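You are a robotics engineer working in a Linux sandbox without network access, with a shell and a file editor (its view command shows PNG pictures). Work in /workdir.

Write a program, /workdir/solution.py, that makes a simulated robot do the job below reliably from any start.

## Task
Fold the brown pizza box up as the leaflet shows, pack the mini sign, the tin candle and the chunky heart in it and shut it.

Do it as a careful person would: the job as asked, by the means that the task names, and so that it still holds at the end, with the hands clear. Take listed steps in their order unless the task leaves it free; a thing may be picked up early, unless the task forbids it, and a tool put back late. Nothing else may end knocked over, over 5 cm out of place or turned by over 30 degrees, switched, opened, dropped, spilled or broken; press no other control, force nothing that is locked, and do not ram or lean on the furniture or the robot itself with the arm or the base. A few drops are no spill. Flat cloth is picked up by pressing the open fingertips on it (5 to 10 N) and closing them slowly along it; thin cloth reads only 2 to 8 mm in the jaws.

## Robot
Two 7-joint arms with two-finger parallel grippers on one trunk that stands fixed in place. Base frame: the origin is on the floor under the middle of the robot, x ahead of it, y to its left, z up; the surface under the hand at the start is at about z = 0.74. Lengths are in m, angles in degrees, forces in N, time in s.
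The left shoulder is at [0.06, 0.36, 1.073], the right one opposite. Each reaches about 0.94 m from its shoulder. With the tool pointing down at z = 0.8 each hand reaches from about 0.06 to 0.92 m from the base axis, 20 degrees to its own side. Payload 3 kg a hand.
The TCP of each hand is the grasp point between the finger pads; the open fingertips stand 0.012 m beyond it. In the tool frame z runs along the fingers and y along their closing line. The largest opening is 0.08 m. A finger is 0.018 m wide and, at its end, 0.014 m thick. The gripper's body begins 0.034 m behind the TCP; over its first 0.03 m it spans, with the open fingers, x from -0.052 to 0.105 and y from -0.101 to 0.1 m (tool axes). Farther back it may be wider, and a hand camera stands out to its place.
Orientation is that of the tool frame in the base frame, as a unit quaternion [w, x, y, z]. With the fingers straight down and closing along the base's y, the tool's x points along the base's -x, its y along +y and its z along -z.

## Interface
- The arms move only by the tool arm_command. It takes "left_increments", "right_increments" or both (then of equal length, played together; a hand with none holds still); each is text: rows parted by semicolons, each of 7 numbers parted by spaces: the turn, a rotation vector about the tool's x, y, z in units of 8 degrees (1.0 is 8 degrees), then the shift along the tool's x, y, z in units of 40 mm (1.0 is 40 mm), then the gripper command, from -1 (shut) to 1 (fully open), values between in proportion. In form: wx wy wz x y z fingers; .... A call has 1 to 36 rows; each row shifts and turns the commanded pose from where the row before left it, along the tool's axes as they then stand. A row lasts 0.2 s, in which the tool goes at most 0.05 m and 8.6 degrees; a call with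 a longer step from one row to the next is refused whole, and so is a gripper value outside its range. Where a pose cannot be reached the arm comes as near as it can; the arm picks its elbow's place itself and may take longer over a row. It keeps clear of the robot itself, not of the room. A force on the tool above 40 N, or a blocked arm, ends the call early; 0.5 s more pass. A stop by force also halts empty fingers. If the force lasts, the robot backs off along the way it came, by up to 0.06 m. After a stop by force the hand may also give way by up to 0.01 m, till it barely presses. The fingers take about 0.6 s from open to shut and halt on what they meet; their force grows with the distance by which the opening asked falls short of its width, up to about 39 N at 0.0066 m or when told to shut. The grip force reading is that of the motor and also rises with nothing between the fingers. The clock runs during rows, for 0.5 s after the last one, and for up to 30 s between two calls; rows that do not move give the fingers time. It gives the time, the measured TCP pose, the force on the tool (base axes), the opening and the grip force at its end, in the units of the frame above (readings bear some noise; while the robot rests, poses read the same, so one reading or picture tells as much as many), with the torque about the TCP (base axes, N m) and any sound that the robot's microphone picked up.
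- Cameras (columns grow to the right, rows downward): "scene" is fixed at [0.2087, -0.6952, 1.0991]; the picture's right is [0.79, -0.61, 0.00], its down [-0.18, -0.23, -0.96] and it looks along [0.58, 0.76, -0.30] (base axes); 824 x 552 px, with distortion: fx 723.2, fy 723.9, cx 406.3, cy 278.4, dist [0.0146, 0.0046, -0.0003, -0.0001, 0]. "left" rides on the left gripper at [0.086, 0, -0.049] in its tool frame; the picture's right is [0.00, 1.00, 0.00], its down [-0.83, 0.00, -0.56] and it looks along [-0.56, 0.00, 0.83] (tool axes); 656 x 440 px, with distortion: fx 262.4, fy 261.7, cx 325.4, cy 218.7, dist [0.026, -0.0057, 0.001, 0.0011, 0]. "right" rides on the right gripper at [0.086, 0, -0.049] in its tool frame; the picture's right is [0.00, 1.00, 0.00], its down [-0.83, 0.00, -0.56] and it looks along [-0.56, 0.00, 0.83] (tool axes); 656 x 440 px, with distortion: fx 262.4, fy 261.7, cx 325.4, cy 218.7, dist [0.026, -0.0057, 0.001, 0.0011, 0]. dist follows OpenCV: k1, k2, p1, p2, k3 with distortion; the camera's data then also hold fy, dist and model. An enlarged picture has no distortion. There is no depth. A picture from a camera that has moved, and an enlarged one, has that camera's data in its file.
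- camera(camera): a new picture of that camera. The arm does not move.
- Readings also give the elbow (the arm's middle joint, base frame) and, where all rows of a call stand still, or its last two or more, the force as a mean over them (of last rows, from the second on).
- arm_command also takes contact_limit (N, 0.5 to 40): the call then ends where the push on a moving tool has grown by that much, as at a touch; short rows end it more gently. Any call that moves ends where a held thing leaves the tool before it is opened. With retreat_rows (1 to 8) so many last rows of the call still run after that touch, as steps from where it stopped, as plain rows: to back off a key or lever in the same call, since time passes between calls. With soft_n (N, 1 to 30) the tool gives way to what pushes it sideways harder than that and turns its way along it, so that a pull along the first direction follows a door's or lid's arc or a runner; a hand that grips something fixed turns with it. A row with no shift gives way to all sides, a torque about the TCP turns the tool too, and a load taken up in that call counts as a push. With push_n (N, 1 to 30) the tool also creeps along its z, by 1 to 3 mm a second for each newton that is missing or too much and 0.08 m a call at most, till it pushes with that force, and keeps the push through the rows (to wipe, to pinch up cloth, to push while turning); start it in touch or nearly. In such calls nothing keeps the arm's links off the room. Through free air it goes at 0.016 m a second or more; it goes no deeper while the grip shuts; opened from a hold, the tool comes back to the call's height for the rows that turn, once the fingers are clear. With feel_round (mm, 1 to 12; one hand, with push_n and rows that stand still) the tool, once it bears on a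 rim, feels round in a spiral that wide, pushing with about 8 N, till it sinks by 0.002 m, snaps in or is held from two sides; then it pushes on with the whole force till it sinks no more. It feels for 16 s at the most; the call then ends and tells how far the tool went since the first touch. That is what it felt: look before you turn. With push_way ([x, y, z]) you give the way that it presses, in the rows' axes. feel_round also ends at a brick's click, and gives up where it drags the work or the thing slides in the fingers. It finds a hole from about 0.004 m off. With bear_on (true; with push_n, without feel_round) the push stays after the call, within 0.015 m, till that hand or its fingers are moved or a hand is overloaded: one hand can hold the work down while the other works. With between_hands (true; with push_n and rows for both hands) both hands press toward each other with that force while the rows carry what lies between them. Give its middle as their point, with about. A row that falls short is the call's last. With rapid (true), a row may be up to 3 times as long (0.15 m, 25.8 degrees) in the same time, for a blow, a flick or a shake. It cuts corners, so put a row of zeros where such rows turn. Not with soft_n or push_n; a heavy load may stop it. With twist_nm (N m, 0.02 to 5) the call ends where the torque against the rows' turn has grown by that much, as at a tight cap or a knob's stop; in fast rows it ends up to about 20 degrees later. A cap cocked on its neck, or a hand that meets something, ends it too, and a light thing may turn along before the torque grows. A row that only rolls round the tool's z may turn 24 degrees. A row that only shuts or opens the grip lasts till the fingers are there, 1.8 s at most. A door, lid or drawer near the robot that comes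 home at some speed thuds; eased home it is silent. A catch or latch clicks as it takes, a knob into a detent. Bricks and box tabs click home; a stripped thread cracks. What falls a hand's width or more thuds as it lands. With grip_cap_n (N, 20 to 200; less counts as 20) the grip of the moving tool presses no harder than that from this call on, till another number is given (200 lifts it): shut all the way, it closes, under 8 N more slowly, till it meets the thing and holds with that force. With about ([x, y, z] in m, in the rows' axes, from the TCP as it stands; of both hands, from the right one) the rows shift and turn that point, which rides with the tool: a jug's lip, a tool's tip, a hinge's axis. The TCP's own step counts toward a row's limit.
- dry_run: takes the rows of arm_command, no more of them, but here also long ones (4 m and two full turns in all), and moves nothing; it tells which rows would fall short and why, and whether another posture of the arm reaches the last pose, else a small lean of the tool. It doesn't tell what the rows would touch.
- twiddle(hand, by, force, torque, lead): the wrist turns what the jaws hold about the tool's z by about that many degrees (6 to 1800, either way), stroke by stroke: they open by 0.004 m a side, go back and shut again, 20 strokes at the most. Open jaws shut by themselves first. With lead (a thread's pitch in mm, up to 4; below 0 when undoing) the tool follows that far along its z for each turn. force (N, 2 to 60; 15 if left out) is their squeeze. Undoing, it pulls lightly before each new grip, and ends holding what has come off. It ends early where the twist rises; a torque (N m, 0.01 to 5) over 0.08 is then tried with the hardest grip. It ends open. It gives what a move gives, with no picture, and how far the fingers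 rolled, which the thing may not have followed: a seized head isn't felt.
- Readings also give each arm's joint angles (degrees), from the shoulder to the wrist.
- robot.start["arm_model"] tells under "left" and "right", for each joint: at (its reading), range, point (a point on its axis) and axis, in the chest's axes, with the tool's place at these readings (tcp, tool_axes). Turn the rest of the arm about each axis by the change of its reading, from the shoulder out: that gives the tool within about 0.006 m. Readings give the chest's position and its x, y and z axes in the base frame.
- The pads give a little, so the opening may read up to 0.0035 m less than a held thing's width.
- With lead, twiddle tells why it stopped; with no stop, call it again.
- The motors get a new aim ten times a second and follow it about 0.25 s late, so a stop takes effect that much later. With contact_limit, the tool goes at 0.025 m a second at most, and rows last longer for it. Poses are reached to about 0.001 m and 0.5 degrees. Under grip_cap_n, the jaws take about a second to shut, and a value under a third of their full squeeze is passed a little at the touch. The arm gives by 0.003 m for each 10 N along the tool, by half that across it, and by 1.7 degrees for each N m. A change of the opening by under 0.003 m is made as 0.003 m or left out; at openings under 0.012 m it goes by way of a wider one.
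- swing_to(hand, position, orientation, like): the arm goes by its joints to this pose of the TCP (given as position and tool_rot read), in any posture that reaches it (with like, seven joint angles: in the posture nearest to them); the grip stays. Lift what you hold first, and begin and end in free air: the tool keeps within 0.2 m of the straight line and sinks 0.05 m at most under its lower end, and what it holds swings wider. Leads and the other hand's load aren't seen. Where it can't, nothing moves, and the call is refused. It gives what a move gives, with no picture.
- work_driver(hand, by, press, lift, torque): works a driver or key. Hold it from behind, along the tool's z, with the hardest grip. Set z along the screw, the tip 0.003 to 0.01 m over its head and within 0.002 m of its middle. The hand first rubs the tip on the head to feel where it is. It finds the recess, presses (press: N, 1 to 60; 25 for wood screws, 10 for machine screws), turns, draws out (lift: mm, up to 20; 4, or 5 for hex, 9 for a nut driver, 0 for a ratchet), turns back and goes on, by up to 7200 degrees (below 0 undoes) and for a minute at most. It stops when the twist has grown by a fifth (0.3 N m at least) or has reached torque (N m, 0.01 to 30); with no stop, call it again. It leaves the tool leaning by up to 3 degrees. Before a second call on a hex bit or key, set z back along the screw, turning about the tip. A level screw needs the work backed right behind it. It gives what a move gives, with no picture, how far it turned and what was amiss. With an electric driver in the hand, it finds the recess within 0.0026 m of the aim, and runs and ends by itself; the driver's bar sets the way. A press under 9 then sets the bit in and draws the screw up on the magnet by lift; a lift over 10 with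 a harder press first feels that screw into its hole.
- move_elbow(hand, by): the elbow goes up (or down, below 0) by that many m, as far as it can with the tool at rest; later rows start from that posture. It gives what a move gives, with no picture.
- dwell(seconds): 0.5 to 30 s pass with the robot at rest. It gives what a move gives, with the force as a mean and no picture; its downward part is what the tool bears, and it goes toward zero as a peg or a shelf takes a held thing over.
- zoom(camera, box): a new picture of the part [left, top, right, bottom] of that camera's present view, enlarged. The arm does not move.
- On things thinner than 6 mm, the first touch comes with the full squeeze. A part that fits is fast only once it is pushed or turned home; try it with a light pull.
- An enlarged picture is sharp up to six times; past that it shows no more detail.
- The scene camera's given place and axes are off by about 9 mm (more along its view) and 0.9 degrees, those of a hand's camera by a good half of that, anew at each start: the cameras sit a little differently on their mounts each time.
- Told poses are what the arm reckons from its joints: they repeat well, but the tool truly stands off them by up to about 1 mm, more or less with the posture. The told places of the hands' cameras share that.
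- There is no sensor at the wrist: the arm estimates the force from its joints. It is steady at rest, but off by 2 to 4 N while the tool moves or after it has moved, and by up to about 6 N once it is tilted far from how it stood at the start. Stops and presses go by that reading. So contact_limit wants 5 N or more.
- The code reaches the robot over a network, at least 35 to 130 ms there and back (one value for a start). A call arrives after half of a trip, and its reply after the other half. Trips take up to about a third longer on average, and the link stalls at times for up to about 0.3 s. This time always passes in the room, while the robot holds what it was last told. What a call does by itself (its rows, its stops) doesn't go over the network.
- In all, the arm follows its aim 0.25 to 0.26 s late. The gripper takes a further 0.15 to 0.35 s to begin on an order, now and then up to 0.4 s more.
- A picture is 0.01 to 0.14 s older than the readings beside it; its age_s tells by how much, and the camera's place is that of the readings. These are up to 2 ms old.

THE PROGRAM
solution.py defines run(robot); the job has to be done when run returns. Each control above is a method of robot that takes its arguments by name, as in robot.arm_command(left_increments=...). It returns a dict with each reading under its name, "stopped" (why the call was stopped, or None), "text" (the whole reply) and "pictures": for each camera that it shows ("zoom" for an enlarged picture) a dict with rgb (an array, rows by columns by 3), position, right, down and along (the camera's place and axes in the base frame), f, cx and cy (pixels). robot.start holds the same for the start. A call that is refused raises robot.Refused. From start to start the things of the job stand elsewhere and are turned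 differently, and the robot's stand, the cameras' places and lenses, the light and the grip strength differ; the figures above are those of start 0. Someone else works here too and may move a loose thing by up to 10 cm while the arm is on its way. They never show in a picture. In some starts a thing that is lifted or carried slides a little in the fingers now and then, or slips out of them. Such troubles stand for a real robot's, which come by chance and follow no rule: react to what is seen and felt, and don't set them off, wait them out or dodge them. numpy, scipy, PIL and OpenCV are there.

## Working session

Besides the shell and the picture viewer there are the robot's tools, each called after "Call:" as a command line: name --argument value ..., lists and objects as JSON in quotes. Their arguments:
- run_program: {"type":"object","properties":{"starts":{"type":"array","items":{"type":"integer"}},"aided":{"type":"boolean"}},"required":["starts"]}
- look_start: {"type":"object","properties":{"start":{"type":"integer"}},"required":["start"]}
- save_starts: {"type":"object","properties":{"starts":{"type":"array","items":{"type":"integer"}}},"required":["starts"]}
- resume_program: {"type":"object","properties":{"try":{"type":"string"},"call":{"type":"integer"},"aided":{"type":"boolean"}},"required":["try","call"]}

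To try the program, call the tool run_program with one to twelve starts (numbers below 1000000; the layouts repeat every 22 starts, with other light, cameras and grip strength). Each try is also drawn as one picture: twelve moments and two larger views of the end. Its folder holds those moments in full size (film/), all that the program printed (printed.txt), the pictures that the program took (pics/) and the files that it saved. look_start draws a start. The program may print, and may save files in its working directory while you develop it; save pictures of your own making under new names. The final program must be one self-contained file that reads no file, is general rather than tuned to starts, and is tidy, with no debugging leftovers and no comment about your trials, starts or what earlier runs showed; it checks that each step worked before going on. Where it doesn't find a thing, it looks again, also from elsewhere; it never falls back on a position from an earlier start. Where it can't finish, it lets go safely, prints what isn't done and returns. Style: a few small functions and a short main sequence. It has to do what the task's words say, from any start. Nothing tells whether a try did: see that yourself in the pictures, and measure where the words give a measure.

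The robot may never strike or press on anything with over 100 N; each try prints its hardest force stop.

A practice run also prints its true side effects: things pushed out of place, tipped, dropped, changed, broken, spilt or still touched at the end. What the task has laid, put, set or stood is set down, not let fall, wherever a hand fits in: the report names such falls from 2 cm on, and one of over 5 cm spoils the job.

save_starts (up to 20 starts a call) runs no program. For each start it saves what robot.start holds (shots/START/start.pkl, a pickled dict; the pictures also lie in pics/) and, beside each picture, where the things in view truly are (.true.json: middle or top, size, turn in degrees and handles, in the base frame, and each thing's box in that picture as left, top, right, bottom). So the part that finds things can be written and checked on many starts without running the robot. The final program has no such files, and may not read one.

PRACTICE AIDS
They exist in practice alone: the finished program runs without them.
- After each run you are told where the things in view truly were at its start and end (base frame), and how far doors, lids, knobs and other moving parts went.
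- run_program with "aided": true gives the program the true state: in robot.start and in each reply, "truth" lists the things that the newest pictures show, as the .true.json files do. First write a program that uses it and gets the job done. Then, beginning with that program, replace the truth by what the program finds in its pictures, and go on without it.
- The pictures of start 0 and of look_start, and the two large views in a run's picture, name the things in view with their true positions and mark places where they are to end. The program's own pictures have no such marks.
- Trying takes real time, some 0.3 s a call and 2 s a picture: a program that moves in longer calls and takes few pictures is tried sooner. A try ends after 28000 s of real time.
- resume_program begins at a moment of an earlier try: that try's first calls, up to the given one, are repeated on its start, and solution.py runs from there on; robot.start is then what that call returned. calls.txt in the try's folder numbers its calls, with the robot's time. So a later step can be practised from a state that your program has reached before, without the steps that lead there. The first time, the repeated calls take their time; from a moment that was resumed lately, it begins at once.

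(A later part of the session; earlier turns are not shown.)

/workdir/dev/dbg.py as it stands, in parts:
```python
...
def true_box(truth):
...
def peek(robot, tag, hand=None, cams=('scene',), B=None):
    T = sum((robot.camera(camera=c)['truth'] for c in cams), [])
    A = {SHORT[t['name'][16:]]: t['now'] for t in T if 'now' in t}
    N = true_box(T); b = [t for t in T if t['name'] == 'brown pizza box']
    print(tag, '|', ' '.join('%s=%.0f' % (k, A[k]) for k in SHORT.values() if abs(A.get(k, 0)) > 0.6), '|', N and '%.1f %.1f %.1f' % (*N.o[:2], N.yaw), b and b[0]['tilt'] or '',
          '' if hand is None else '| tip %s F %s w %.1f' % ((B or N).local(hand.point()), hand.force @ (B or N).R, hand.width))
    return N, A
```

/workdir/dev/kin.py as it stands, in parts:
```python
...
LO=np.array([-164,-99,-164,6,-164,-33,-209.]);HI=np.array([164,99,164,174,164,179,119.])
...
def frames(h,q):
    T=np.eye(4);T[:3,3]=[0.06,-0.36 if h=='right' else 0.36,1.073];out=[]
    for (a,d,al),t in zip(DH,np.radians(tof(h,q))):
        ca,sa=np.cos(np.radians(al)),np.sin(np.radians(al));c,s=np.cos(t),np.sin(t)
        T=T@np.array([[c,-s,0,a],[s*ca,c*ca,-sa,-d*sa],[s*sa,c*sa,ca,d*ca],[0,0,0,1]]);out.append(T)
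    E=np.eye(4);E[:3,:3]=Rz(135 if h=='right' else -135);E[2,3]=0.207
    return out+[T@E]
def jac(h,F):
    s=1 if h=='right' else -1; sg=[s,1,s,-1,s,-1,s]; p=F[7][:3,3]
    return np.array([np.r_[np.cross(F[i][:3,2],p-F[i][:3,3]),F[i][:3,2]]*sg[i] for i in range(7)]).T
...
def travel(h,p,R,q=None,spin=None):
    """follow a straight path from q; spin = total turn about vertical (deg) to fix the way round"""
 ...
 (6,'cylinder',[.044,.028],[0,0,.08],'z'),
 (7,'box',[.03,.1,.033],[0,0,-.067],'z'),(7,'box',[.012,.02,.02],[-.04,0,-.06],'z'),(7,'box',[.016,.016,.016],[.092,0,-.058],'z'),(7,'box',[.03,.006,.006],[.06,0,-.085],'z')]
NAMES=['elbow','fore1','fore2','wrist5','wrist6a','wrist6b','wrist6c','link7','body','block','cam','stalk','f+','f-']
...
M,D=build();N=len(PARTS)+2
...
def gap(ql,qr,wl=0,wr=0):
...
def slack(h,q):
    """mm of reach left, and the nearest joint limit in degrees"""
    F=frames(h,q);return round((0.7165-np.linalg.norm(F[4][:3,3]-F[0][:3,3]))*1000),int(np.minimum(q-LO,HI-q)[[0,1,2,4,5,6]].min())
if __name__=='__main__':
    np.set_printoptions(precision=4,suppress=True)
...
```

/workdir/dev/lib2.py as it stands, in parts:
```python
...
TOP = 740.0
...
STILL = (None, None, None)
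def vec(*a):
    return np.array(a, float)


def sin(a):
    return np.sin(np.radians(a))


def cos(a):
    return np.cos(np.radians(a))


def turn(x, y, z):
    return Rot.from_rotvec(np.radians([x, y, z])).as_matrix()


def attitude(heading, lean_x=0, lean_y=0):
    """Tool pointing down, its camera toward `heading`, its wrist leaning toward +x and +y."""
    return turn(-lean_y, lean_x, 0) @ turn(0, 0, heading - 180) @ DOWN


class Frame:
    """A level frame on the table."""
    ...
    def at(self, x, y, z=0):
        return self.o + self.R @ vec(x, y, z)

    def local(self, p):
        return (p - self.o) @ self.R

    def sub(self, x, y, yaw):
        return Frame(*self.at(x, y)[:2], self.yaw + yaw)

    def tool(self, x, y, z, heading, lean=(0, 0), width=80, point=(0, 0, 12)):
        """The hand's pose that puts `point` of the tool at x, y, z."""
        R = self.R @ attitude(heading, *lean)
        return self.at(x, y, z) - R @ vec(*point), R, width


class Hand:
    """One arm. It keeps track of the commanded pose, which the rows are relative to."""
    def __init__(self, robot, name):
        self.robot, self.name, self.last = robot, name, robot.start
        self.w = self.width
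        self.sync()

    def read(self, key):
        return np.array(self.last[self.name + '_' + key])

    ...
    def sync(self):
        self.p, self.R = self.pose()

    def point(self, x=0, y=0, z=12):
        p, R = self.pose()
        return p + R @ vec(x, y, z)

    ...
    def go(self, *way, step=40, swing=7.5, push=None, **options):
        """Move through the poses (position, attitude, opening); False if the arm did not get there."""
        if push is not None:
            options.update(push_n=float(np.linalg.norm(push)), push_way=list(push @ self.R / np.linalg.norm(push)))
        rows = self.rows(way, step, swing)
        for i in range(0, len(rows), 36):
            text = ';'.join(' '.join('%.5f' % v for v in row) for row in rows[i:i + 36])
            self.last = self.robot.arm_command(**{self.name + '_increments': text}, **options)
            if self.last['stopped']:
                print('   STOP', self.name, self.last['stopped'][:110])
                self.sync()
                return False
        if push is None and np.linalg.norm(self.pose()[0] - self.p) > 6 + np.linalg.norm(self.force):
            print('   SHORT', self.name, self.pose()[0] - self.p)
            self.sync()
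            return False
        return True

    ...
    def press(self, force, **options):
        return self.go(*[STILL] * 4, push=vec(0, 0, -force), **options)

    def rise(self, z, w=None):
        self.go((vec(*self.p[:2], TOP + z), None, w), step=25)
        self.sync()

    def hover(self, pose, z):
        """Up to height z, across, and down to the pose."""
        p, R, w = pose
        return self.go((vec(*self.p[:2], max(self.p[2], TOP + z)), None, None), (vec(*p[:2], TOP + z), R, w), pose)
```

View /tmp/m.jpg

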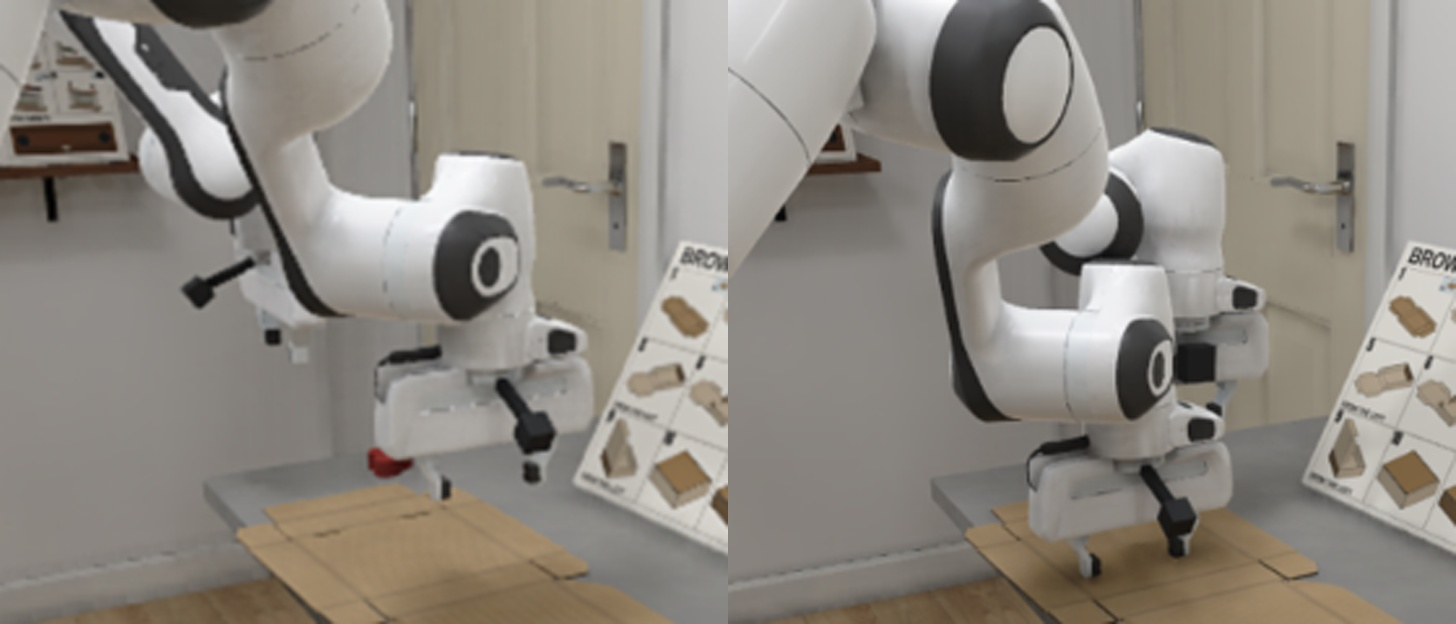

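```bash
cd /workdir/dev; cat > world.py <<'E'
"""Offline clearance model: both arms + card panels (mm in, mm out)."""
import numpy as np, mujoco, kin
from scipy.spatial.transform import Rotation as Rot
from lib2 import turn, attitude, vec, Frame, sin, cos
# name: (parent, hinge point (flat X,Y), outward dir (flat), outline)
def rect(x0,x1,y0,y1): return [(x0,y0),(x1,y0),(x1,y1),(x0,y1)]
PAN={'base':(None,None,None,rect(-86.6,86.6,-91.5,91.5)),
 'FW':('base',(0,91.5),(0,1),rect(-85,85,91.5,139.7)),'WT':('FW',(0,139.7),(0,1),rect(-83.5,83.5,139.7,146.4)),'IW':('WT',(0,146.4),(0,1),rect(-83,83,146.4,194.5)),
 'BW':('base',(0,-91.5),(0,-1),rect(-85,85,-139.7,-91.5)),'LID':('BW',(0,-139.7),(0,-1),rect(-82,82,-312.5,-139.7)),'FLAP':('LID',(0,-312.5),(0,-1),[(-76,-312.5),(76,-312.5),(65.5,-351.7),(-65.5,-351.7)])}
for n,s in (('f',1),('n',-1)):
    PAN[n+'S']=('base',(86.6*s,0),(s,0),rect(86.6*s,134.6*s,-88.2,88.2))
    PAN[n+'FE']=(n+'S',(0,88.2),(0,1),rect(90*s,133*s,88.2,147)); PAN[n+'BE']=(n+'S',(0,-88.2),(0,-1),rect(90*s,133*s,-143,-88.2))
    PAN[n+'W']=('LID',(82*s,0),(s,0),[(82*s,-305),(122.3*s,-290),(122.3*s,-192),(82*s,-146)])
def place(A):
    T={}
    for n,(par,h,d,_) in PAN.items():
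        if par is None: T[n]=(np.eye(3),np.zeros(3)); continue
        R=turn(*(A.get(n,0)*vec(d[1],-d[0],0))); o=vec(*h,1.5); Rp,tp=T[par]; T[n]=(Rp@R,Rp@(o-R@o)+tp)
    return T
PARTS=[p for p in kin.PARTS]+[(7,'box',[.009,.007,.023],0,0)]*2
def build():
    x='';A=''
    def mesh(name,V):
        nonlocal x,A
        A+=f'<mesh name="{name}" vertex="{" ".join(str(c) for v in V for c in v)}"/>'; x+=f'<body mocap="true"><geom type="mesh" mesh="{name}"/></body>'
    for h in 'lr':
        for i,(f,t,s,p,a) in enumerate(PARTS):
            if t=='box': mesh(f'{h}{i}',[np.array(s)*(a_,b_,c_) for a_ in (1,-1) for b_ in (1,-1) for c_ in (1,-1)])
            else: x+=f'<body mocap="true"><geom type="{t}" size="{" ".join(map(str,s))}"/></body>'
    for n,v in PAN.items(): mesh(n,[(a/1000,b/1000,z) for a,b in v[3] for z in (0,.003)])
    m=mujoco.MjModel.from_xml_string(f'<mujoco><asset>{A}</asset><worldbody>{x}</worldbody></mujoco>');return m,mujoco.MjData(m)
kin.M,kin.D=M,D=build();N=kin.N
def solve(h,pose,q=None):
    p,R,w=pose;p=p/1000
    if q is None:
        psi=np.degrees(np.arctan2(R[1,0],R[0,0])); lo=-70 if h=='left' else 70; psi=(psi-lo)%360+lo
        q,e=kin.travel(h,p+[0,0,.1],attitude(psi),spin=psi-180)
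    return kin.travel(h,p,R,q)
def card_gap(B,A,k,parts=range(8,12),skip=()):
    for i,(n,(R,t)) in enumerate(place(A).items()):
        D.mocap_pos[2*N+i]=B.at(*t)/1000; D.mocap_quat[2*N+i]=Rot.from_matrix(B.R@R).as_quat()[[3,0,1,2]]
    mujoco.mj_kinematics(M,D); best=(999,)
    for i in parts:
        for j,n in enumerate(PAN):
            if n in skip: continue
            d=mujoco.mj_geomDistance(M,D,k*N+i,2*N+j,0.1,None)*1000
            if d and d<best[0]: best=(round(d),kin.NAMES[i],n)
    return best
def check(B,A,pl,pr,ql=None,qr=None):
    ql,el=solve('left',pl,ql); qr,er=solve('right',pr,qr)
    g=kin.gap(ql,qr,pl[2]/1000,pr[2]/1000)
    sl,sr=kin.slack('left',ql),kin.slack('right',qr)
    return dict(arms=g,cl=card_gap(B,A,0),cr=card_gap(B,A,1),L=sl,R=sr),ql,qr
def show(tag,r): print(tag,' '.join(f'{k}={"/".join(map(str,v))}' for k,v in r.items()))
E
cat > s2.py <<'E'
from world import *
def pad(C,heading,u,v,z,w=80,lean=(3,0)):
    side=np.sign(attitude(heading)[0,1]); return C.tool(u,v,z,heading,lean,w,(0,side*w/2,12))
def holder(B,x,y,psi,lean,w=80): return B.tool(x,y,3+9*sin(abs(lean)),psi,(lean*cos(psi),lean*sin(psi)),w)
for xc,yb in ((550,100),(660,100)):
  B=Frame(xc,yb,0); C=B.sub(86.6,0,0)
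  for H in ((-30,-25,225,25),(-30,-35,235,20),(-35,-25,200,25),(-35,-35,180,25),(-30,-35,225,30),(-20,-40,270,20)):
    h=holder(B,*H)
    for th,u,z,w in ((0,44,0,80),(132,-27,30,30)):
        r,_,_=check(B,{'fS':th},pad(C,90,u,65,z,w),h); show(f'{xc} {H} {th}',r)
E
python3 s2.py
```

```text
550 (-30, -25, 225, 25) 0 arms=21/wrist5/wrist6b cl=43/body/fFE cr=7/cam/nBE L=170/57 R=222/24
550 (-30, -25, 225, 25) 132 arms=16/wrist5/wrist6b cl=38/body/fS cr=7/cam/nBE L=218/63 R=222/24
550 (-30, -35, 235, 20) 0 arms=18/wrist5/wrist6b cl=43/body/fFE cr=17/cam/nBE L=170/57 R=220/32
550 (-30, -35, 235, 20) 132 arms=15/wrist5/wrist6b cl=38/body/fS cr=17/cam/nBE L=218/63 R=220/32
550 (-35, -25, 200, 25) 0 arms=18/wrist5/wrist6b cl=43/body/fFE cr=10/cam/nS L=170/57 R=214/30
550 (-35, -25, 200, 25) 132 arms=0/wrist5/wrist6b cl=38/body/fS cr=10/cam/nS L=218/63 R=214/30
550 (-35, -35, 180, 25) 0 arms=15/wrist5/wrist6b cl=43/body/fFE cr=15/cam/nS L=170/57 R=204/27
550 (-35, -35, 180, 25) 132 arms=-14/body/body cl=38/body/fS cr=15/cam/nS L=218/63 R=204/27
550 (-30, -35, 225, 30) 0 arms=43/wrist5/link7 cl=43/body/fFE cr=-3/cam/nBE L=170/57 R=236/15
550 (-30, -35, 225, 30) 132 arms=36/body/body cl=38/body/fS cr=-3/cam/nBE L=218/63 R=236/15
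550 (-20, -40, 270, 20) 0 arms=19/wrist5/wrist6b cl=43/body/fFE cr=17/cam/LID L=170/57 R=201/44
550 (-20, -40, 270, 20) 132 arms=21/wrist5/wrist5 cl=38/body/fS cr=1/body/fS L=218/63 R=201/44
660 (-30, -25, 225, 25) 0 arms=18/wrist5/wrist6b cl=43/body/fS cr=7/cam/nBE L=67/42 R=145/36
660 (-30, -25, 225, 25) 132 arms=12/wrist5/wrist6b cl=38/body/fS cr=7/cam/nBE L=115/52 R=145/36
660 (-30, -35, 235, 20) 0 arms=13/wrist5/wrist6b cl=43/body/fS cr=17/cam/nBE L=67/42 R=139/44
660 (-30, -35, 235, 20) 132 arms=10/wrist5/wrist6b cl=38/body/fS cr=17/cam/nBE L=115/52 R=139/44
660 (-35, -25, 200, 25) 0 arms=17/wrist5/wrist6b cl=43/body/fS cr=10/cam/nS L=67/42 R=144/38
660 (-35, -25, 200, 25) 132 arms=-4/wrist5/wrist6b cl=38/body/fS cr=10/cam/nS L=115/52 R=144/38
660 (-35, -35, 180, 25) 0 arms=17/wrist5/wrist6b cl=43/body/fS cr=15/cam/nS L=67/42 R=137/46
660 (-35, -35, 180, 25) 132 arms=-14/body/body cl=38/body/fS cr=15/cam/nS L=115/52 R=137/46
660 (-30, -35, 225, 30) 0 arms=40/wrist5/link7 cl=43/body/fS cr=-3/cam/nBE L=67/42 R=159/27
660 (-30, -35, 225, 30) 132 arms=35/wrist5/wrist6b cl=38/body/fS cr=-3/cam/nBE L=115/52 R=159/27
660 (-20, -40, 270, 20) 0 arms=15/wrist5/link7 cl=43/body/fS cr=17/cam/LID L=67/42 R=113/44
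660 (-20, -40, 270, 20) 132 arms=1/wrist5/wrist5 cl=38/body/fS cr=1/body/fS L=115/52 R=113/44
```

```bash
cd /workdir/dev; cat >> world.py <<'E'
def swivel(h,q,pose,deg):
    """move the elbow along the null space; deg>0 = outward"""
    p,R,_=pose; s=1 if h=='left' else -1
    for _ in range(int(abs(deg)/2)):
        F=kin.frames(h,q); n=np.linalg.svd(kin.jac(h,F))[2][-1]
        F2=kin.frames(h,q+n*0.5); d=F2[3][:3,3]-F[3][:3,3]
        a=F[4][:3,3]-F[0][:3,3]; a/=np.linalg.norm(a); e=F[3][:3,3]-F[0][:3,3]; e-=a*(e@a); t=np.cross(e,a)*s/np.linalg.norm(e)
        q=q+n*0.5*np.radians(2*np.sign(deg))*np.linalg.norm(e)/(d@t); q,_=kin.ik(h,p/1000,R,q)
    return q
def pad(C,heading,u,v,z,w=80,lean=(3,0)):
    side=np.sign(attitude(heading)[0,1]); return C.tool(u,v,z,heading,lean,w,(0,side*w/2,12))
def holder(B,x,y,psi,lean=0,w=80): return B.tool(x,y,3+9*sin(abs(lean)),psi,(lean*cos(psi),lean*sin(psi)),w)
E
cat > s2.py <<'E'
from world import *
np.set_printoptions(precision=0,suppress=True)
for xc,yb in ((550,100),(660,100)):
  B=Frame(xc,yb,0); C=B.sub(86.6,0,0); h=holder(B,-20,-35,270)
  for a,b in ((0,0),(30,0),(50,0),(30,30),(50,30),(0,30),(30,-20)):
    p0=pad(C,90,44,65,0); ql=swivel('left',solve('left',p0)[0],p0,a); qr=swivel('right',solve('right',h)[0],h,b)
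    for th,u,z,w in ((0,44,0,80),(132,-27,30,80)):
        r,ql,qr=check(B,{'fS':th},pad(C,90,u,65,z,w),h,ql,qr); show(f'{xc} {a} {b} {th} {ql} {kin.frames("left",ql)[3][:3,3]*1000}',r)
E
python3 s2.py | cut -c1-170
```

```text
550 0 0 0 [ 17.  41.   1. 108.   0.  33. -72.] [ 318.  278. 1255.] arms=-43/wrist5/wrist6b cl=43/body/fFE cr=46/body/nS L=170/57 R=158/54
550 0 0 132 [ 19.  30.   2. 125.   0.  28. -70.] [ 275.  283. 1306.] arms=-23/wrist5/wrist6c cl=38/body/fS cr=26/body/fBE L=242/61 R=158/54
550 30 0 0 [-16.  50.  35. 106. -41.  41. -47.] [ 347.  391. 1226.] arms=-13/wrist5/wrist6b cl=43/body/fFE cr=46/body/nS L=161/49 R=158/54
550 30 0 132 [-20.  39.  39. 122. -40.  36. -43.] [ 310.  397. 1279.] arms=2/block/block cl=38/body/fS cr=26/body/fBE L=230/60 R=158/54
550 50 0 0 [-30.  62.  53. 104. -61.  52. -37.] [ 354.  454. 1179.] arms=7/wrist5/wrist6b cl=43/body/fFE cr=46/body/nS L=152/37 R=158/54
550 50 0 132 [-37.  53.  57. 120. -62.  49. -31.] [ 324.  473. 1228.] arms=2/block/block cl=38/body/fS cr=26/body/fBE L=219/46 R=158/54
550 30 30 0 [-16.  50.  35. 106. -41.  41. -47.] [ 347.  391. 1226.] arms=-13/wrist5/wrist6b cl=43/body/fFE cr=46/body/nS L=161/49 R=145/42
550 30 30 132 [-20.  39.  39. 122. -40.  36. -43.] [ 310.  397. 1279.] arms=2/block/block cl=38/body/fS cr=11/body/fS L=230/60 R=145/42
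550 50 30 0 [-30.  62.  53. 104. -61.  52. -37.] [ 354.  454. 1179.] arms=7/wrist5/wrist6b cl=43/body/fFE cr=46/body/nS L=152/37 R=145/42
550 50 30 132 [-37.  53.  57. 120. -62.  49. -31.] [ 324.  473. 1228.] arms=2/block/block cl=38/body/fS cr=11/body/fS L=219/46 R=145/42
550 0 30 0 [ 17.  41.   1. 108.   0.  33. -72.] [ 318.  278. 1255.] arms=-43/wrist5/wrist6b cl=43/body/fFE cr=46/body/nS L=170/57 R=145/42
550 0 30 132 [ 19.  30.   2. 125.   0.  28. -70.] [ 275.  283. 1306.] arms=-21/wrist5/wrist6b cl=38/body/fS cr=11/body/fS L=242/61 R=145/42
550 30 -20 0 [-16.  50.  35. 106. -41.  41. -47.] [ 347.  391. 1226.] arms=-13/wrist5/wrist6b cl=43/body/fFE cr=46/body/nS L=161/49 R=158/55
550 30 -20 132 [-20.  39.  39. 122. -40.  36. -43.] [ 310.  397. 1279.] arms=-10/wrist5/wrist5 cl=38/body/fS cr=11/body/fS L=230/60 R=158/55
660 0 0 0 [ 15.  57.   0.  78.   1.  48. -75.] [ 359.  277. 1177.] arms=-47/wrist5/wrist6b cl=43/body/fS cr=46/body/nS L=67/42 R=75/42
660 0 0 132 [ 17.  42.   1. 100.   1.  40. -73.] [ 322.  280. 1250.] arms=-35/wrist5/wrist6c cl=38/body/fS cr=11/body/fS L=139/56 R=75/42
660 30 0 0 [ -6.  62.  29.  76. -32.  53. -59.] [ 375.  352. 1157.] arms=-27/wrist5/wrist6b cl=43/body/fFE cr=46/body/nS L=63/36 R=75/42
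660 30 0 132 [-11.  49.  32.  99. -33.  45. -54.] [ 347.  373. 1229.] arms=-7/wrist5/wrist5 cl=38/body/fS cr=11/body/fS L=133/50 R=75/42
660 50 0 0 [-17.  70.  47.  75. -52.  60. -51.] [ 380.  393. 1127.] arms=-20/wrist5/wrist6b cl=43/body/fFE cr=46/body/nS L=59/28 R=75/42
660 50 0 132 [-25.  59.  50.  97. -53.  55. -44.] [ 357.  431. 1190.] arms=2/block/block cl=38/body/fS cr=11/body/fS L=126/39 R=75/42
660 30 30 0 [ -6.  62.  29.  76. -32.  53. -59.] [ 375.  352. 1157.] arms=-27/wrist5/wrist6b cl=43/body/fFE cr=46/body/nS L=63/36 R=69/33
660 30 30 132 [-11.  49.  32.  99. -33.  45. -54.] [ 347.  373. 1229.] arms=2/block/block cl=38/body/fS cr=11/body/fS L=133/50 R=69/33
660 50 30 0 [-17.  70.  47.  75. -52.  60. -51.] [ 380.  393. 1127.] arms=-20/wrist5/wrist6b cl=43/body/fFE cr=46/body/nS L=59/28 R=69/33
660 50 30 132 [-25.  59.  50.  97. -53.  55. -44.] [ 357.  431. 1190.] arms=2/block/block cl=38/body/fS cr=11/body/fS L=126/39 R=69/33
660 0 30 0 [ 15.  57.   0.  78.   1.  48. -75.] [ 359.  277. 1177.] arms=-47/wrist5/wrist6b cl=43/body/fS cr=46/body/nS L=67/42 R=69/33
660 0 30 132 [ 17.  42.   1. 100.   1.  40. -73.] [ 322.  280. 1250.] arms=-28/wrist5/wrist6c cl=38/body/fS cr=11/body/fS L=139/56 R=69/33
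660 30 -20 0 [ -6.  62.  29.  76. -32.  53. -59.] [ 375.  352. 1157.] arms=-27/wrist5/wrist6b cl=43/body/fFE cr=46/body/nS L=63/36 R=75/42
660 30 -20 132 [-11.  49.  32.  99. -33.  45. -54.] [ 347.  373. 1229.] arms=-36/wrist5/wrist5 cl=38/body/fS cr=11/body/fS L=133/50 R=75/42
```

```bash
cd /workdir/dev; cat > s2.py <<'E'
from world import *
import sys,time
def case(tag,s,pusher,H,Yp,lv,L=48,hx=86.6,top=132,yb=100,A0={},wtop=80,lu=3):
    worst={}
    for xc in (550,660):
        B=Frame(xc,yb,0); C=B.sub(hx*s,0,90-90*s); h=holder(B,*H); ql=qr=None
        head={'left':90,'right':270}[pusher]-(90-90*s); n=('f' if s>0 else 'n')+('S' if L==48 else 'W')
        for th,u,z,w,l in ((0,L-4,0,80,3),(90,1.5,L-9,(80+wtop)/2,(3+lu)/2),(top,(L-8)*cos(top),(L-8)*sin(top)+2,wtop,lu)):
            p=pad(C,head,u,Yp*s,z,w,(l,lv*s*(1 if pusher=='left' else -1)))
            r,ql,qr=check(B,{**A0,n:th},*((p,h) if pusher=='left' else (h,p)),ql,qr)
            for k,v in r.items():
                if k in 'LR': worst[k]=tuple(np.minimum(worst.get(k,v),v))
                elif k not in worst or v[0]<worst[k][0]: worst[k]=v+(xc,th)
    show(f'{tag} {H} Yp{Yp} lv{lv} w{wtop} lu{lu}:',worst)
if __name__=='__main__':
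  for H in ((-30,-30,235,20),(-30,-30,215,20),(-25,-30,235,15)):
    for lv,w in ((15,80),(15,40),(20,40)): case('far side',1,'left',H,62,lv,wtop=w)
  for H in ((20,35,90,0),(20,35,90,5),(10,30,45,15),(10,30,125,15),(10,35,0,0)):
    for lv,w,lu in ((20,80,3),(20,40,15)): case('near side',-1,'right',H,-62,lv,A0={'fS':70},wtop=w,lu=lu)
E
python3 s2.py | cut -c1-190
```

```text
far side (-30, -30, 235, 20) Yp62 lv15 w80 lu3: arms=31/wrist5/wrist6b/550/132 cl=24/cam/IW/550/0 cr=17/cam/nBE/550/0 L=77/42 R=136/33
far side (-30, -30, 235, 20) Yp62 lv15 w40 lu3: arms=35/wrist5/wrist6b/550/132 cl=24/cam/IW/550/0 cr=17/cam/nBE/550/0 L=77/42 R=136/33
far side (-30, -30, 235, 20) Yp62 lv20 w40 lu3: arms=46/body/body/550/132 cl=13/cam/IW/550/0 cr=17/cam/nBE/550/0 L=79/42 R=136/33
far side (-30, -30, 215, 20) Yp62 lv15 w80 lu3: arms=3/body/body/550/132 cl=24/cam/IW/550/0 cr=17/cam/nBE/550/0 L=77/42 R=138/33
far side (-30, -30, 215, 20) Yp62 lv15 w40 lu3: arms=18/body/body/550/132 cl=24/cam/IW/550/0 cr=17/cam/nBE/550/0 L=77/42 R=138/33
far side (-30, -30, 215, 20) Yp62 lv20 w40 lu3: arms=22/body/body/550/132 cl=13/cam/IW/550/0 cr=17/cam/nBE/550/0 L=79/42 R=138/33
far side (-25, -30, 235, 15) Yp62 lv15 w80 lu3: arms=14/wrist5/wrist6b/550/132 cl=24/cam/IW/550/0 cr=14/body/fS/550/132 L=77/42 R=121/41
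far side (-25, -30, 235, 15) Yp62 lv15 w40 lu3: arms=16/wrist5/wrist6b/550/132 cl=24/cam/IW/550/0 cr=14/body/fS/550/132 L=77/42 R=121/41
far side (-25, -30, 235, 15) Yp62 lv20 w40 lu3: arms=28/wrist5/wrist6b/550/132 cl=13/cam/IW/550/0 cr=14/body/fS/550/132 L=79/42 R=121/41
near side (20, 35, 90, 0) Yp-62 lv20 w80 lu3: arms=-7/wrist5/wrist5/660/132 cl=2/body/fS/550/0 cr=12/cam/nW/660/0 L=134/52 R=137/31
near side (20, 35, 90, 0) Yp-62 lv20 w40 lu15: arms=0/wrist5/link7/660/90 cl=2/body/fS/550/0 cr=12/cam/nW/660/0 L=134/52 R=182/24
near side (20, 35, 90, 5) Yp-62 lv20 w80 lu3: arms=2/wrist5/wrist5/660/132 cl=0/body/fS/550/0 cr=12/cam/nW/660/0 L=140/52 R=137/31
near side (20, 35, 90, 5) Yp-62 lv20 w40 lu15: arms=11/wrist5/link7/660/90 cl=0/body/fS/550/0 cr=12/cam/nW/660/0 L=140/52 R=182/24
near side (10, 30, 45, 15) Yp-62 lv20 w80 lu3: arms=5/body/body/550/132 cl=-9/cam/fFE/550/0 cr=12/cam/nW/660/0 L=117/50 R=137/31
near side (10, 30, 45, 15) Yp-62 lv20 w40 lu15: arms=26/wrist5/link7/550/90 cl=-9/cam/fFE/550/0 cr=12/cam/nW/660/0 L=117/50 R=182/24
near side (10, 30, 125, 15) Yp-62 lv20 w80 lu3: arms=1/body/block/550/90 cl=-8/body/nS/550/90 cr=12/cam/nW/660/0 L=179/34 R=137/31
near side (10, 30, 125, 15) Yp-62 lv20 w40 lu15: arms=-1/body/block/550/132 cl=-8/body/nS/550/90 cr=12/cam/nW/660/0 L=179/34 R=182/24
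near side (10, 35, 0, 0) Yp-62 lv20 w80 lu3: arms=-17/body/block/550/132 cl=10/cam/fS/550/0 cr=12/cam/nW/660/0 L=143/47 R=137/31
near side (10, 35, 0, 0) Yp-62 lv20 w40 lu15: arms=-14/body/body/550/0 cl=10/cam/fS/550/0 cr=12/cam/nW/660/0 L=143/47 R=182/24
```

```bash
cd /workdir/dev; cat > s3.py <<'E'
from s2 import *
case('run35',-1,'right',(20,35,90,0),-65,0,A0={'fS':0})
for H in ((20,50,90,0),(20,55,90,0),(-0,50,90,0)):
    for lv,w,lu in ((20,80,3),(20,40,15),(15,40,15)): case('near side',-1,'right',H,-72,lv,A0={'fS':70},wtop=w,lu=lu)
T={'fS':90,'nS':90,'FW':90,'WT':90,'IW':90,'fFE':90,'nFE':90,'fBE':90,'nBE':90}
for yb in (60,140):
  for H in ((-10,-170,90,12),(-10,-175,90,15),(-30,-185,125,20)):
    case(f'far wing R {yb}',1,'right',H,-275,15,L=40,hx=82,top=150,yb=yb,A0=T)
  for H in ((10,-170,90,12),(10,-175,90,15)):
    case(f'near wing R {yb}',-1,'right',H,-275,15,L=40,hx=82,top=150,yb=yb,A0={**T,'fW':88})
E
python3 s3.py | cut -c1-190
```

```text
run35 (20, 35, 90, 0) Yp-65 lv0 w80 lu3: arms=-44/wrist5/wrist6b/660/90 cl=5/body/nS/550/90 cr=36/body/nS/550/90 L=134/52 R=105/50
near side (20, 50, 90, 0) Yp-72 lv20 w80 lu3: arms=12/wrist5/wrist5/660/132 cl=2/body/fS/550/0 cr=12/cam/nW/550/0 L=139/53 R=142/31
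near side (20, 50, 90, 0) Yp-72 lv20 w40 lu15: arms=22/wrist5/link7/660/90 cl=2/body/fS/550/0 cr=12/cam/nW/550/0 L=139/53 R=187/23
near side (20, 50, 90, 0) Yp-72 lv15 w40 lu15: arms=10/wrist5/link7/660/90 cl=2/body/fS/550/0 cr=22/cam/nW/550/0 L=139/53 R=181/29
near side (20, 55, 90, 0) Yp-72 lv20 w80 lu3: arms=15/wrist5/wrist5/660/132 cl=2/body/fS/550/0 cr=12/cam/nW/550/0 L=141/53 R=142/31
near side (20, 55, 90, 0) Yp-72 lv20 w40 lu15: arms=26/wrist5/link7/660/90 cl=2/body/fS/550/0 cr=12/cam/nW/550/0 L=141/53 R=187/23
near side (20, 55, 90, 0) Yp-72 lv15 w40 lu15: arms=14/wrist5/link7/660/90 cl=2/body/fS/550/0 cr=22/cam/nW/550/0 L=141/53 R=181/29
near side (0, 50, 90, 0) Yp-72 lv20 w80 lu3: arms=6/wrist5/wrist5/660/132 cl=-1/body/nS/660/90 cr=12/cam/nW/550/0 L=158/52 R=142/31
near side (0, 50, 90, 0) Yp-72 lv20 w40 lu15: arms=24/wrist5/link7/660/90 cl=-1/body/nS/660/90 cr=12/cam/nW/550/0 L=158/52 R=187/23
near side (0, 50, 90, 0) Yp-72 lv15 w40 lu15: arms=11/wrist5/link7/660/90 cl=-1/body/nS/660/90 cr=22/cam/nW/550/0 L=158/52 R=181/29
far wing R 60 (-10, -170, 90, 12) Yp-275 lv15 w80 lu3: arms=3/wrist5/wrist5/660/150 cl=6/cam/nBE/550/0 cr=32/body/fW/550/90 L=65/39 R=98/45
far wing R 60 (-10, -175, 90, 15) Yp-275 lv15 w80 lu3: arms=2/wrist5/wrist5/660/150 cl=6/cam/nBE/550/0 cr=32/body/fW/550/90 L=67/39 R=98/45
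far wing R 60 (-30, -185, 125, 20) Yp-275 lv15 w80 lu3: arms=23/body/body/550/150 cl=-8/cam/nS/550/0 cr=32/body/fW/550/90 L=105/37 R=98/45
near wing R 60 (10, -170, 90, 12) Yp-275 lv15 w80 lu3: arms=-20/wrist5/wrist5/660/150 cl=6/cam/fBE/550/0 cr=26/body/fW/550/150 L=49/36 R=211/32
near wing R 60 (10, -175, 90, 15) Yp-275 lv15 w80 lu3: arms=-17/wrist5/wrist5/660/150 cl=6/cam/fBE/550/0 cr=26/body/fW/550/150 L=51/36 R=211/32
far wing R 140 (-10, -170, 90, 12) Yp-275 lv15 w80 lu3: arms=-9/wrist5/wrist5/660/150 cl=6/cam/nBE/550/0 cr=32/body/fW/550/90 L=108/47 R=83/42
far wing R 140 (-10, -175, 90, 15) Yp-275 lv15 w80 lu3: arms=-7/wrist5/wrist5/660/150 cl=6/cam/nBE/550/0 cr=32/body/fW/550/90 L=110/46 R=83/42
far wing R 140 (-30, -185, 125, 20) Yp-275 lv15 w80 lu3: arms=23/body/body/550/150 cl=-8/cam/nS/550/0 cr=32/body/fW/550/90 L=151/31 R=83/42
near wing R 140 (10, -170, 90, 12) Yp-275 lv15 w80 lu3: arms=-7/wrist5/wrist5/660/150 cl=6/cam/fBE/550/0 cr=26/body/fW/660/150 L=91/44 R=193/31
near wing R 140 (10, -175, 90, 15) Yp-275 lv15 w80 lu3: arms=-4/wrist5/wrist5/660/150 cl=6/cam/fBE/550/0 cr=26/body/fW/660/150 L=93/44 R=193/31
```

```bash
cd /workdir/dev; sed -i 's/\[.012,.02,.02\],\[-.04,0,-.06\]/[.012,.02,.02],[-.04,0,-.064]/' kin.py; cat > s3.py <<'E'
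from s2 import *
T={'fS':90,'nS':90,'FW':90,'WT':90,'IW':90,'fFE':90,'nFE':90,'fBE':90,'nBE':90}
for yb in (60,140):
  for H in ((-10,-200,250,-30),(-20,-200,235,-30),(-20,-200,250,-38),(-20,-200,110,20)):
    case(f'far wing R {yb}',1,'right',H,-275,15,L=40,hx=82,top=150,yb=yb,A0=T,wtop=40)
  for H in ((10,-170,250,-30),(10,-170,235,-30),(20,-160,90,12)):
    case(f'near wing R {yb}',-1,'right',H,-275,20,L=40,hx=82,top=150,yb=yb,A0={**T,'fW':88},wtop=40,lu=15)
E
python3 s3.py | cut -c1-190
```

```text
far wing R 60 (-10, -200, 250, -30) Yp-275 lv15 w40 lu3: arms=-8/wrist5/wrist5/550/150 cl=-3/body/fW/550/90 cr=32/body/fW/550/90 L=46/25 R=98/45
far wing R 60 (-20, -200, 235, -30) Yp-275 lv15 w40 lu3: arms=-11/body/block/550/0 cl=-9/body/fW/550/90 cr=32/body/fW/550/90 L=29/28 R=98/45
far wing R 60 (-20, -200, 250, -38) Yp-275 lv15 w40 lu3: arms=5/wrist5/wrist5/550/150 cl=-7/body/fW/550/90 cr=32/body/fW/550/90 L=56/29 R=98/45
far wing R 60 (-20, -200, 110, 20) Yp-275 lv15 w40 lu3: arms=17/wrist6b/wrist5/550/150 cl=-17/cam/nBE/550/0 cr=32/body/fW/550/90 L=82/40 R=98/45
near wing R 60 (10, -170, 250, -30) Yp-275 lv20 w40 lu15: arms=23/cam/block/550/150 cl=-7/body/nBE/550/0 cr=28/cam/FLAP/550/0 L=45/27 R=263/18
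near wing R 60 (10, -170, 235, -30) Yp-275 lv20 w40 lu15: arms=24/cam/block/550/150 cl=-11/body/nBE/550/0 cr=28/cam/FLAP/550/0 L=19/26 R=263/18
near wing R 60 (20, -160, 90, 12) Yp-275 lv20 w40 lu15: arms=4/wrist5/wrist5/550/150 cl=12/cam/fBE/550/0 cr=28/cam/FLAP/550/0 L=47/35 R=263/18
far wing R 140 (-10, -200, 250, -30) Yp-275 lv15 w40 lu3: arms=-4/cam/body/550/90 cl=-3/body/fW/550/90 cr=32/body/fW/550/90 L=86/31 R=83/42
far wing R 140 (-20, -200, 235, -30) Yp-275 lv15 w40 lu3: arms=-11/body/block/550/0 cl=-9/body/fW/550/90 cr=32/body/fW/550/90 L=68/37 R=83/42
far wing R 140 (-20, -200, 250, -38) Yp-275 lv15 w40 lu3: arms=12/body/block/550/0 cl=-7/body/fW/550/90 cr=32/body/fW/550/90 L=93/36 R=83/42
far wing R 140 (-20, -200, 110, 20) Yp-275 lv15 w40 lu3: arms=23/block/block/550/150 cl=-17/cam/nBE/550/0 cr=32/body/fW/550/90 L=128/36 R=83/42
near wing R 140 (10, -170, 250, -30) Yp-275 lv20 w40 lu15: arms=23/cam/block/550/150 cl=-7/body/nBE/550/0 cr=28/cam/FLAP/550/0 L=81/35 R=246/17
near wing R 140 (10, -170, 235, -30) Yp-275 lv20 w40 lu15: arms=24/cam/block/660/150 cl=-11/body/nBE/550/0 cr=28/cam/FLAP/550/0 L=55/35 R=246/17
near wing R 140 (20, -160, 90, 12) Yp-275 lv20 w40 lu15: arms=27/wrist5/wrist5/660/150 cl=12/cam/fBE/550/0 cr=28/cam/FLAP/550/0 L=88/43 R=246/17
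```

```bash
cd /workdir/dev; cat > opt.py <<'E'
from world import *
from kin import frames,jac,LO,HI
import sys
def ik6(h,p,R):
    """natural posture: joint 3 at +8"""
    s=1 if h=='right' else -1
    w=p/1000-0.207*R[:,2]; az=np.degrees(np.arctan2(w[1]+.36*s,w[0]-.06))*s
    psi=np.degrees(np.arctan2(R[1,0],R[0,0])); lo=-70 if h=='left' else 70; psi=(psi-lo)%360+lo
    q=np.array([az-8,35,8,100,0,45,az-s*(psi-180)]);idx=[0,1,3,4,5,6]
    for _ in range(25):
        F=frames(h,q);E=R@F[7][:3,:3].T
        e=np.r_[p/1000-F[7][:3,3],0.15*np.array([E[2,1]-E[1,2],E[0,2]-E[2,0],E[1,0]-E[0,1]])]
        if np.linalg.norm(e)<1e-3: break
        J=jac(h,F)[:,idx];J[3:]*=0.3
        d=np.degrees(J.T@np.linalg.solve(J@J.T+2e-4*np.eye(6),e)); q[idx]+=d*min(1,20/np.abs(d).max())
    return q,np.linalg.norm(e)*1000
def lowest(k): # lowest point of body/block/cam over the table (x>edge)
    out=[]
    for i in (8,9,10):
        g=k*N+i; m=M.geom_dataid[g]; V=M.mesh_vert[M.mesh_vertadr[m]:M.mesh_vertadr[m]+8]@D.geom_xmat[g].reshape(3,3).T+D.geom_xpos[g]; out.append(V*1000)
    return np.vstack(out)
def score(B,A,pl,pr,edge,cache={}):
    qs=[];T={}
    for h,p in (('left',pl),('right',pr)):
        key=(h,p[0].tobytes(),p[1].tobytes())
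        if key not in cache:
            if len(cache)>50: cache.clear()
            cache[key]=ik6(h,*p[:2])
        q,e=cache[key]; qs.append(q); r,j=kin.slack(h,q); T[h[0]+'reach']=(r*0.7-e*3,); T[h[0]+'joint']=(j*2.5,)
    T['arms']=kin.gap(*qs,pl[2]/1000,pr[2]/1000)
    for k,h in enumerate('lr'):
        g=card_gap(B,A,k); T[h+'card']=(g[0]*2,)+g[1:]
        V=lowest(k); T[h+'table']=(2*np.maximum(V[:,2]-740,edge-20-V[:,0]).min(),); T[h+'leaf']=((edge+345+0.3*(V[:,2]-740)-V[:,0]).min()+10,)
    return T
def worst(Ts):
    W={}
    for T in Ts:
        for k,v in T.items():
            if k not in W or v[0]<W[k][0]: W[k]=v
    return W
def soft(W): v=np.array([x[0] for x in W.values()],float); return -4*np.log(np.exp(-np.clip(v,-200,200)/4).sum())
def search(f,lo,hi,n=40,it=30,seed=0,x0=None):
    rng=np.random.default_rng(seed); lo,hi=vec(*lo),vec(*hi); mu=(lo+hi)/2 if x0 is None else vec(*x0); C=np.diag(((hi-lo)/3)**2+1e-9); best=(-1e9,)
    for _ in range(it):
        X=np.clip(rng.multivariate_normal(mu,C,n),lo,hi); S=[f(x) for x in X]; s=np.array([soft(w) for w in S]); o=np.argsort(-s)[:n//4]
        if s[o[0]]>best[0]: best=(s[o[0]],X[o[0]],S[o[0]])
        d=X[o]-mu; C=0.65*C+0.35*d.T@d/len(o); mu=X[o].mean(0)
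    return best
def report(tag,names,b):
    print(tag,'%.0f'%b[0],' '.join(f'{n}={v:.0f}' for n,v in zip(names.split(),b[1])),'|',' '.join(f'{k}={v[0]:.0f}'+'/'.join(v[1:]) for k,v in sorted(b[2].items(),key=lambda kv:kv[1][0])[:5]),flush=True)
E
cat > o1.py <<'E'
from opt import *
TRAY={'fS':90,'nS':90,'FW':90,'WT':90,'IW':90,'fFE':90,'nFE':90,'fBE':85,'nBE':85}
names='Xh Yh psi lean w Yp lv lu wtop yaw yb dx'
def wing(s,pusher,head,kind,A0):
    def f(x):
        Xh,Yh,psi,lean,w,Yp,lv,lu,wtop,yaw,yb,dx=x; Ts=[]
        for edge in (450,560):
            B=Frame(edge+dx-226*sin(yaw),yb,yaw); C=B.sub(82*s,0,90-90*s); h=holder(B,Xh,Yh,psi,lean,w); hd=head-(90-90*s)
            for th,u,z,ww,l in ((0,38,0,80,3),(90,1.5,31,(80+wtop)/2,(3+lu)/2),(150,-28,18,wtop,lu)):
                if edge==450 and th==90: continue
                p=pad(C,hd,u,Yp*s,z,ww,(l,lv*s)) if kind=='pad' else C.tool(u,Yp*s,z,hd,(lu,lv*s),0,(9*np.sign(attitude(hd)[0,0])*-1,0,12))
                Ts.append(score(B,{**A0,'fW' if s>0 else 'nW':th},*((p,h) if pusher=='left' else (h,p)),edge))
        W=worst(Ts); tips=[vec(Xh,Yh)+k*(w/2+7)*vec(-sin(psi),cos(psi)) for k in (1,-1)]
        W['tips']=(20+2*min(min(t[1]+303,-148-t[1],32-t[0]*s,70+t[0]*s,B.at(*t)[0]-560-15) for t in tips),)
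        W['lever']=(20+min(Xh*s+30,-160-Yh),); W['torque']=(20+0.5*((w/2+7)*(2.2 if s>0 else 2.8)-abs(Yh-Yp)),)
        W['tray']=(20+min(560+320-B.at(88,93)[0],B.o[0]-560-60),)
        return W
    return f
k=int(sys.argv[1])
jobs=[('farW R pad',wing(1,'right',270,'pad',TRAY),(-40,-260,-40,-35,40,-281,-20,3,20,-25,50,70),(30,-160,250,25,80,-230,0,25,80,10,170,120)),
 ('farW L pad',wing(1,'left',90,'pad',TRAY),(-40,-300,150,-35,40,-240,0,3,20,-10,50,70),(30,-240,400,25,80,-201,20,25,80,15,200,120)),
 ('nearW R pad',wing(-1,'right',270,'pad',{**TRAY,'fW':85}),(-30,-260,-40,-35,40,-281,-20,3,20,-25,50,70),(40,-160,250,25,80,-230,0,25,80,15,170,110)),
 ('nearW L x',wing(-1,'left',180,'x',{**TRAY,'fW':85}),(-30,-300,150,-35,40,-240,0,0,20,-25,50,70),(40,-240,400,25,80,-201,20,35,80,10,170,110))]
for tag,f,lo,hi in jobs[k::2]:
    for seed in (0,1): report(tag,names,search(f,lo,hi,seed=seed,n=40,it=26))
E
export OMP_NUM_THREADS=1; time (python3 o1.py 0 & python3 o1.py 1; wait)
```

```text
farW R pad 17 Xh=-18 Yh=-174 psi=83 lean=14 w=76 Yp=-275 lv=-19 lu=21 wtop=32 yaw=-0 yb=125 dx=120 | torque=19 lcard=22cam/nBE arms=26wrist6b/wrist5 tips=30 rreach=30
farW L pad 10 Xh=-36 Yh=-294 psi=253 lean=13 w=50 Yp=-233 lv=20 lu=16 wtop=57 yaw=3 yb=197 dx=100 | arms=13wrist5/wrist5 lever=14 tips=18 lcard=20cam/fBE lreach=23
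farW R pad 22 Xh=-20 Yh=-203 psi=141 lean=22 w=59 Yp=-271 lv=-18 lu=23 wtop=65 yaw=-2 yb=80 dx=111 | arms=26body/body torque=27 lever=30 ltable=30 lcard=34body/fBE
farW L pad 9 Xh=-35 Yh=-280 psi=229 lean=19 w=68 Yp=-226 lv=17 lu=21 wtop=72 yaw=-2 yb=191 dx=82 | tips=13 arms=14body/block lever=15 lcard=16cam/fBE lreach=26
nearW R pad 19 Xh=18 Yh=-167 psi=87 lean=22 w=65 Yp=-268 lv=-7 lu=21 wtop=65 yaw=-2 yb=125 dx=96 | arms=23wrist5/wrist6b torque=24 lever=27 lcard=28cam/fBE ltable=32
nearW L x 14 Xh=30 Yh=-261 psi=359 lean=13 w=67 Yp=-211 lv=10 lu=23 wtop=45 yaw=-22 yb=96 dx=99 | ltable=19 arms=19wrist6b/wrist5 lever=20 lcard=22body/nBE tips=24
nearW R pad 20 Xh=22 Yh=-168 psi=89 lean=22 w=65 Yp=-271 lv=-10 lu=22 wtop=30 yaw=-13 yb=143 dx=77 | torque=24 lcard=26cam/base lever=28 arms=29wrist5/wrist6b ltable=32
nearW L x 7 Xh=38 Yh=-259 psi=180 lean=-17 w=47 Yp=-210 lv=3 lu=21 wtop=56 yaw=-8 yb=76 dx=102 | rcard=8body/fW lever=12 arms=17block/cam ljoint=25 lcard=36body/nBE
real	2m13.208s
user	4m21.810s
sys	0m0.207s
```

```bash
cd /workdir
python3 - <<'E'
s=open('dev/lib2.py').read()
s=s.replace("        self.w = self.width\n        self.sync()\n","        self.w = self.width\n        self.sync()\n")
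s=s.replace("        self.p, self.R = self.pose()\n","        self.p, self.R = self.pose()\n        self.crept = False\n")
s=s.replace("        if push is not None:\n","        if push is not None:\n            self.crept = True\n")
s=s.replace("if push is None and np.linalg","if not self.crept and np.linalg")
s=s.replace("""    def rise(self, z, w=None):
        self.go((vec(*self.p[:2], TOP + z), None, w), step=25)
        self.sync()
""","""    def leave(self, d, w=None):
        \"\"\"Go clear of what the hand bears on.\"\"\"
        self.go((self.p + d, None, w), STILL, step=25)
        self.sync()
""")
s=s.replace("""    def hover(self, pose, z):
        \"\"\"Up to height z, across, and down to the pose.\"\"\"
        p, R, w = pose
        return self.go((vec(*self.p[:2], max(self.p[2], TOP + z)), None, None), (vec(*p[:2], TOP + z), R, w), pose)
""","""    def side(self):
        return 1 if self.name == 'left' else -1

    def enter(self, pose, height=70, aside=60):
        \"\"\"Come to the pose from above and from the hand's own side.\"\"\"
        p, R, w = pose
        z = max(p[2] + 15, TOP + height)
        return self.go((vec(*self.p[:2], max(self.p[2], z)), None, None), (vec(p[0], p[1] + aside * self.side(), z), R, w),
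                       (vec(*p[:2], z), R, w), pose)

    def retire(self, height=120, aside=150):
        return self.go((vec(*self.p[:2], max(self.p[2], TOP + 70)), None, None), (vec(self.p[0], self.p[1] + aside * self.side(), TOP + height), None, None))
""")
open('dev/lib2.py','w').write(s)
E
cat > dev/steps.py <<'E'
def hold(hand, F, x, y, heading, lean=0, width=80, z=3, force=28):
    pose = F.tool(x, y, z + 3 + 9 * sin(abs(lean)), heading, (lean * cos(heading), lean * sin(heading)), width)
    return hand.enter(pose) and hand.press(force, bear_on=True)

def on_face(r, angle):
    return vec(r * cos(angle) + 1.5 * sin(angle), 1.5 + r * sin(angle) - 1.5 * cos(angle))

class Pusher:
    """The outer finger's pad of a hand, working at a crease. The frame's x points outward from the crease."""
    def __init__(self, hand, crease, v, heading, lean):
        self.hand, self.C, self.v = hand, crease, v
        self.A = attitude(heading, lean * cos(heading), lean * sin(heading))
        self.corner, self.side = 9 * np.sign(lean), np.sign(self.A[0, 1])
    def pose(self, u, z, lean=3, width=80):
        R = self.C.R @ turn(0, lean, 0) @ self.A
        return self.C.at(u, self.v, z) - R @ vec(self.corner, self.side * width / 2, 12), R, width
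    def where(self):
        return self.C.local(self.hand.point(self.corner, self.side * self.hand.width / 2))
    def rep(self, tag):
        peek(self.hand.robot, '  %s pad %s F %s' % (tag, self.where(), self.hand.force @ self.C.R))

def lift_edge(P, length, N=11, rise=20):
    hand, C = P.hand, P.C
    hand.enter(P.pose(length - 12, 6))
    hand.press(5)
    z = P.where()[2] - 2.6
    hand.leave(vec(0, 0, 8))
    hand.go(P.pose(length + 5, z + 7), P.pose(length + 5, z), P.pose(length + 1, z), step=8)
    f0 = hand.force @ C.R
    hand.go(*[STILL] * 6, push=C.R @ vec(-N, 0, 0))
    print('  z %.1f' % z, 'f0', f0, 'bite', P.where(), hand.force @ C.R)
    a = np.degrees(np.arcsin(rise / length))
    p = hand.p
    hand.go(*[(p + C.R @ vec(length * (cos(t) - 1), 0, length * sin(t)), None, None) for t in np.linspace(0, a, 6)[1:]])
    P.rep('lifted')
    hand.leave(C.R @ vec(22, 0, 0))
    return z

def fold_over(P, length, z0, top, lean_top=22, width_top=45):
    hand = P.hand
    def at(a):
        lean, width = np.interp(a, (40, 135), (3, lean_top)), np.interp(a, (45, 100), (80, width_top))
        lap = np.interp(a, (45, 75), (4, 8))
        u, z = on_face(length, a) - lap * vec(sin(lean), cos(lean)) if a < 90 - lean else on_face(length - lap, a)
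        return P.pose(u - np.interp(a, (60, 110), (5, 0)), max(z, z0), lean, width)
    hand.go(P.pose(length + 8, z0), P.pose(length, z0), step=8)
    hand.go(*[at(a) for a in np.arange(5, 50, 5)]); P.rep('45')
    hand.go(*[at(a) for a in np.linspace(50, top, 12)], STILL); P.rep('top')
    hand.go(*[at(a) for a in np.linspace(top, 100, 4)], P.pose(25, 50, 12, width_top), P.pose(25, 70, 12, width_top))

def fold_up(pusher, crease, v, heading, lean, length, top):
    P = Pusher(pusher, crease, v, heading, lean)
    z = lift_edge(P, length); peek(pusher.robot, '  rest')
    fold_over(P, length, z, top)
    pusher.retire()

def release(hand):
    hand.leave(vec(0, 0, 70)); hand.retire()

def sides(robot, L, R, B):
    L.retire(150)
    hold(R, B, -30, -30, 235, 20)
    fold_up(L, B.sub(86.6, 0, 0), 70, 90, 15, 48, 142)
    release(R); B, A = peek(robot, 'far side')
    hold(L, B, 20, 55, 90)
    fold_up(R, B.sub(-86.6, 0, 180), 80, 90, 20, 48, 142)
    release(L); B, A = peek(robot, 'near side')
    return B
E
dev/mk <<'E'
def run(robot):
    L, R = Hand(robot, 'left'), Hand(robot, 'right'); B = true_box(robot.start['truth'])
    B = sides(robot, L, R, B)
E
```

```text
(no output)
```

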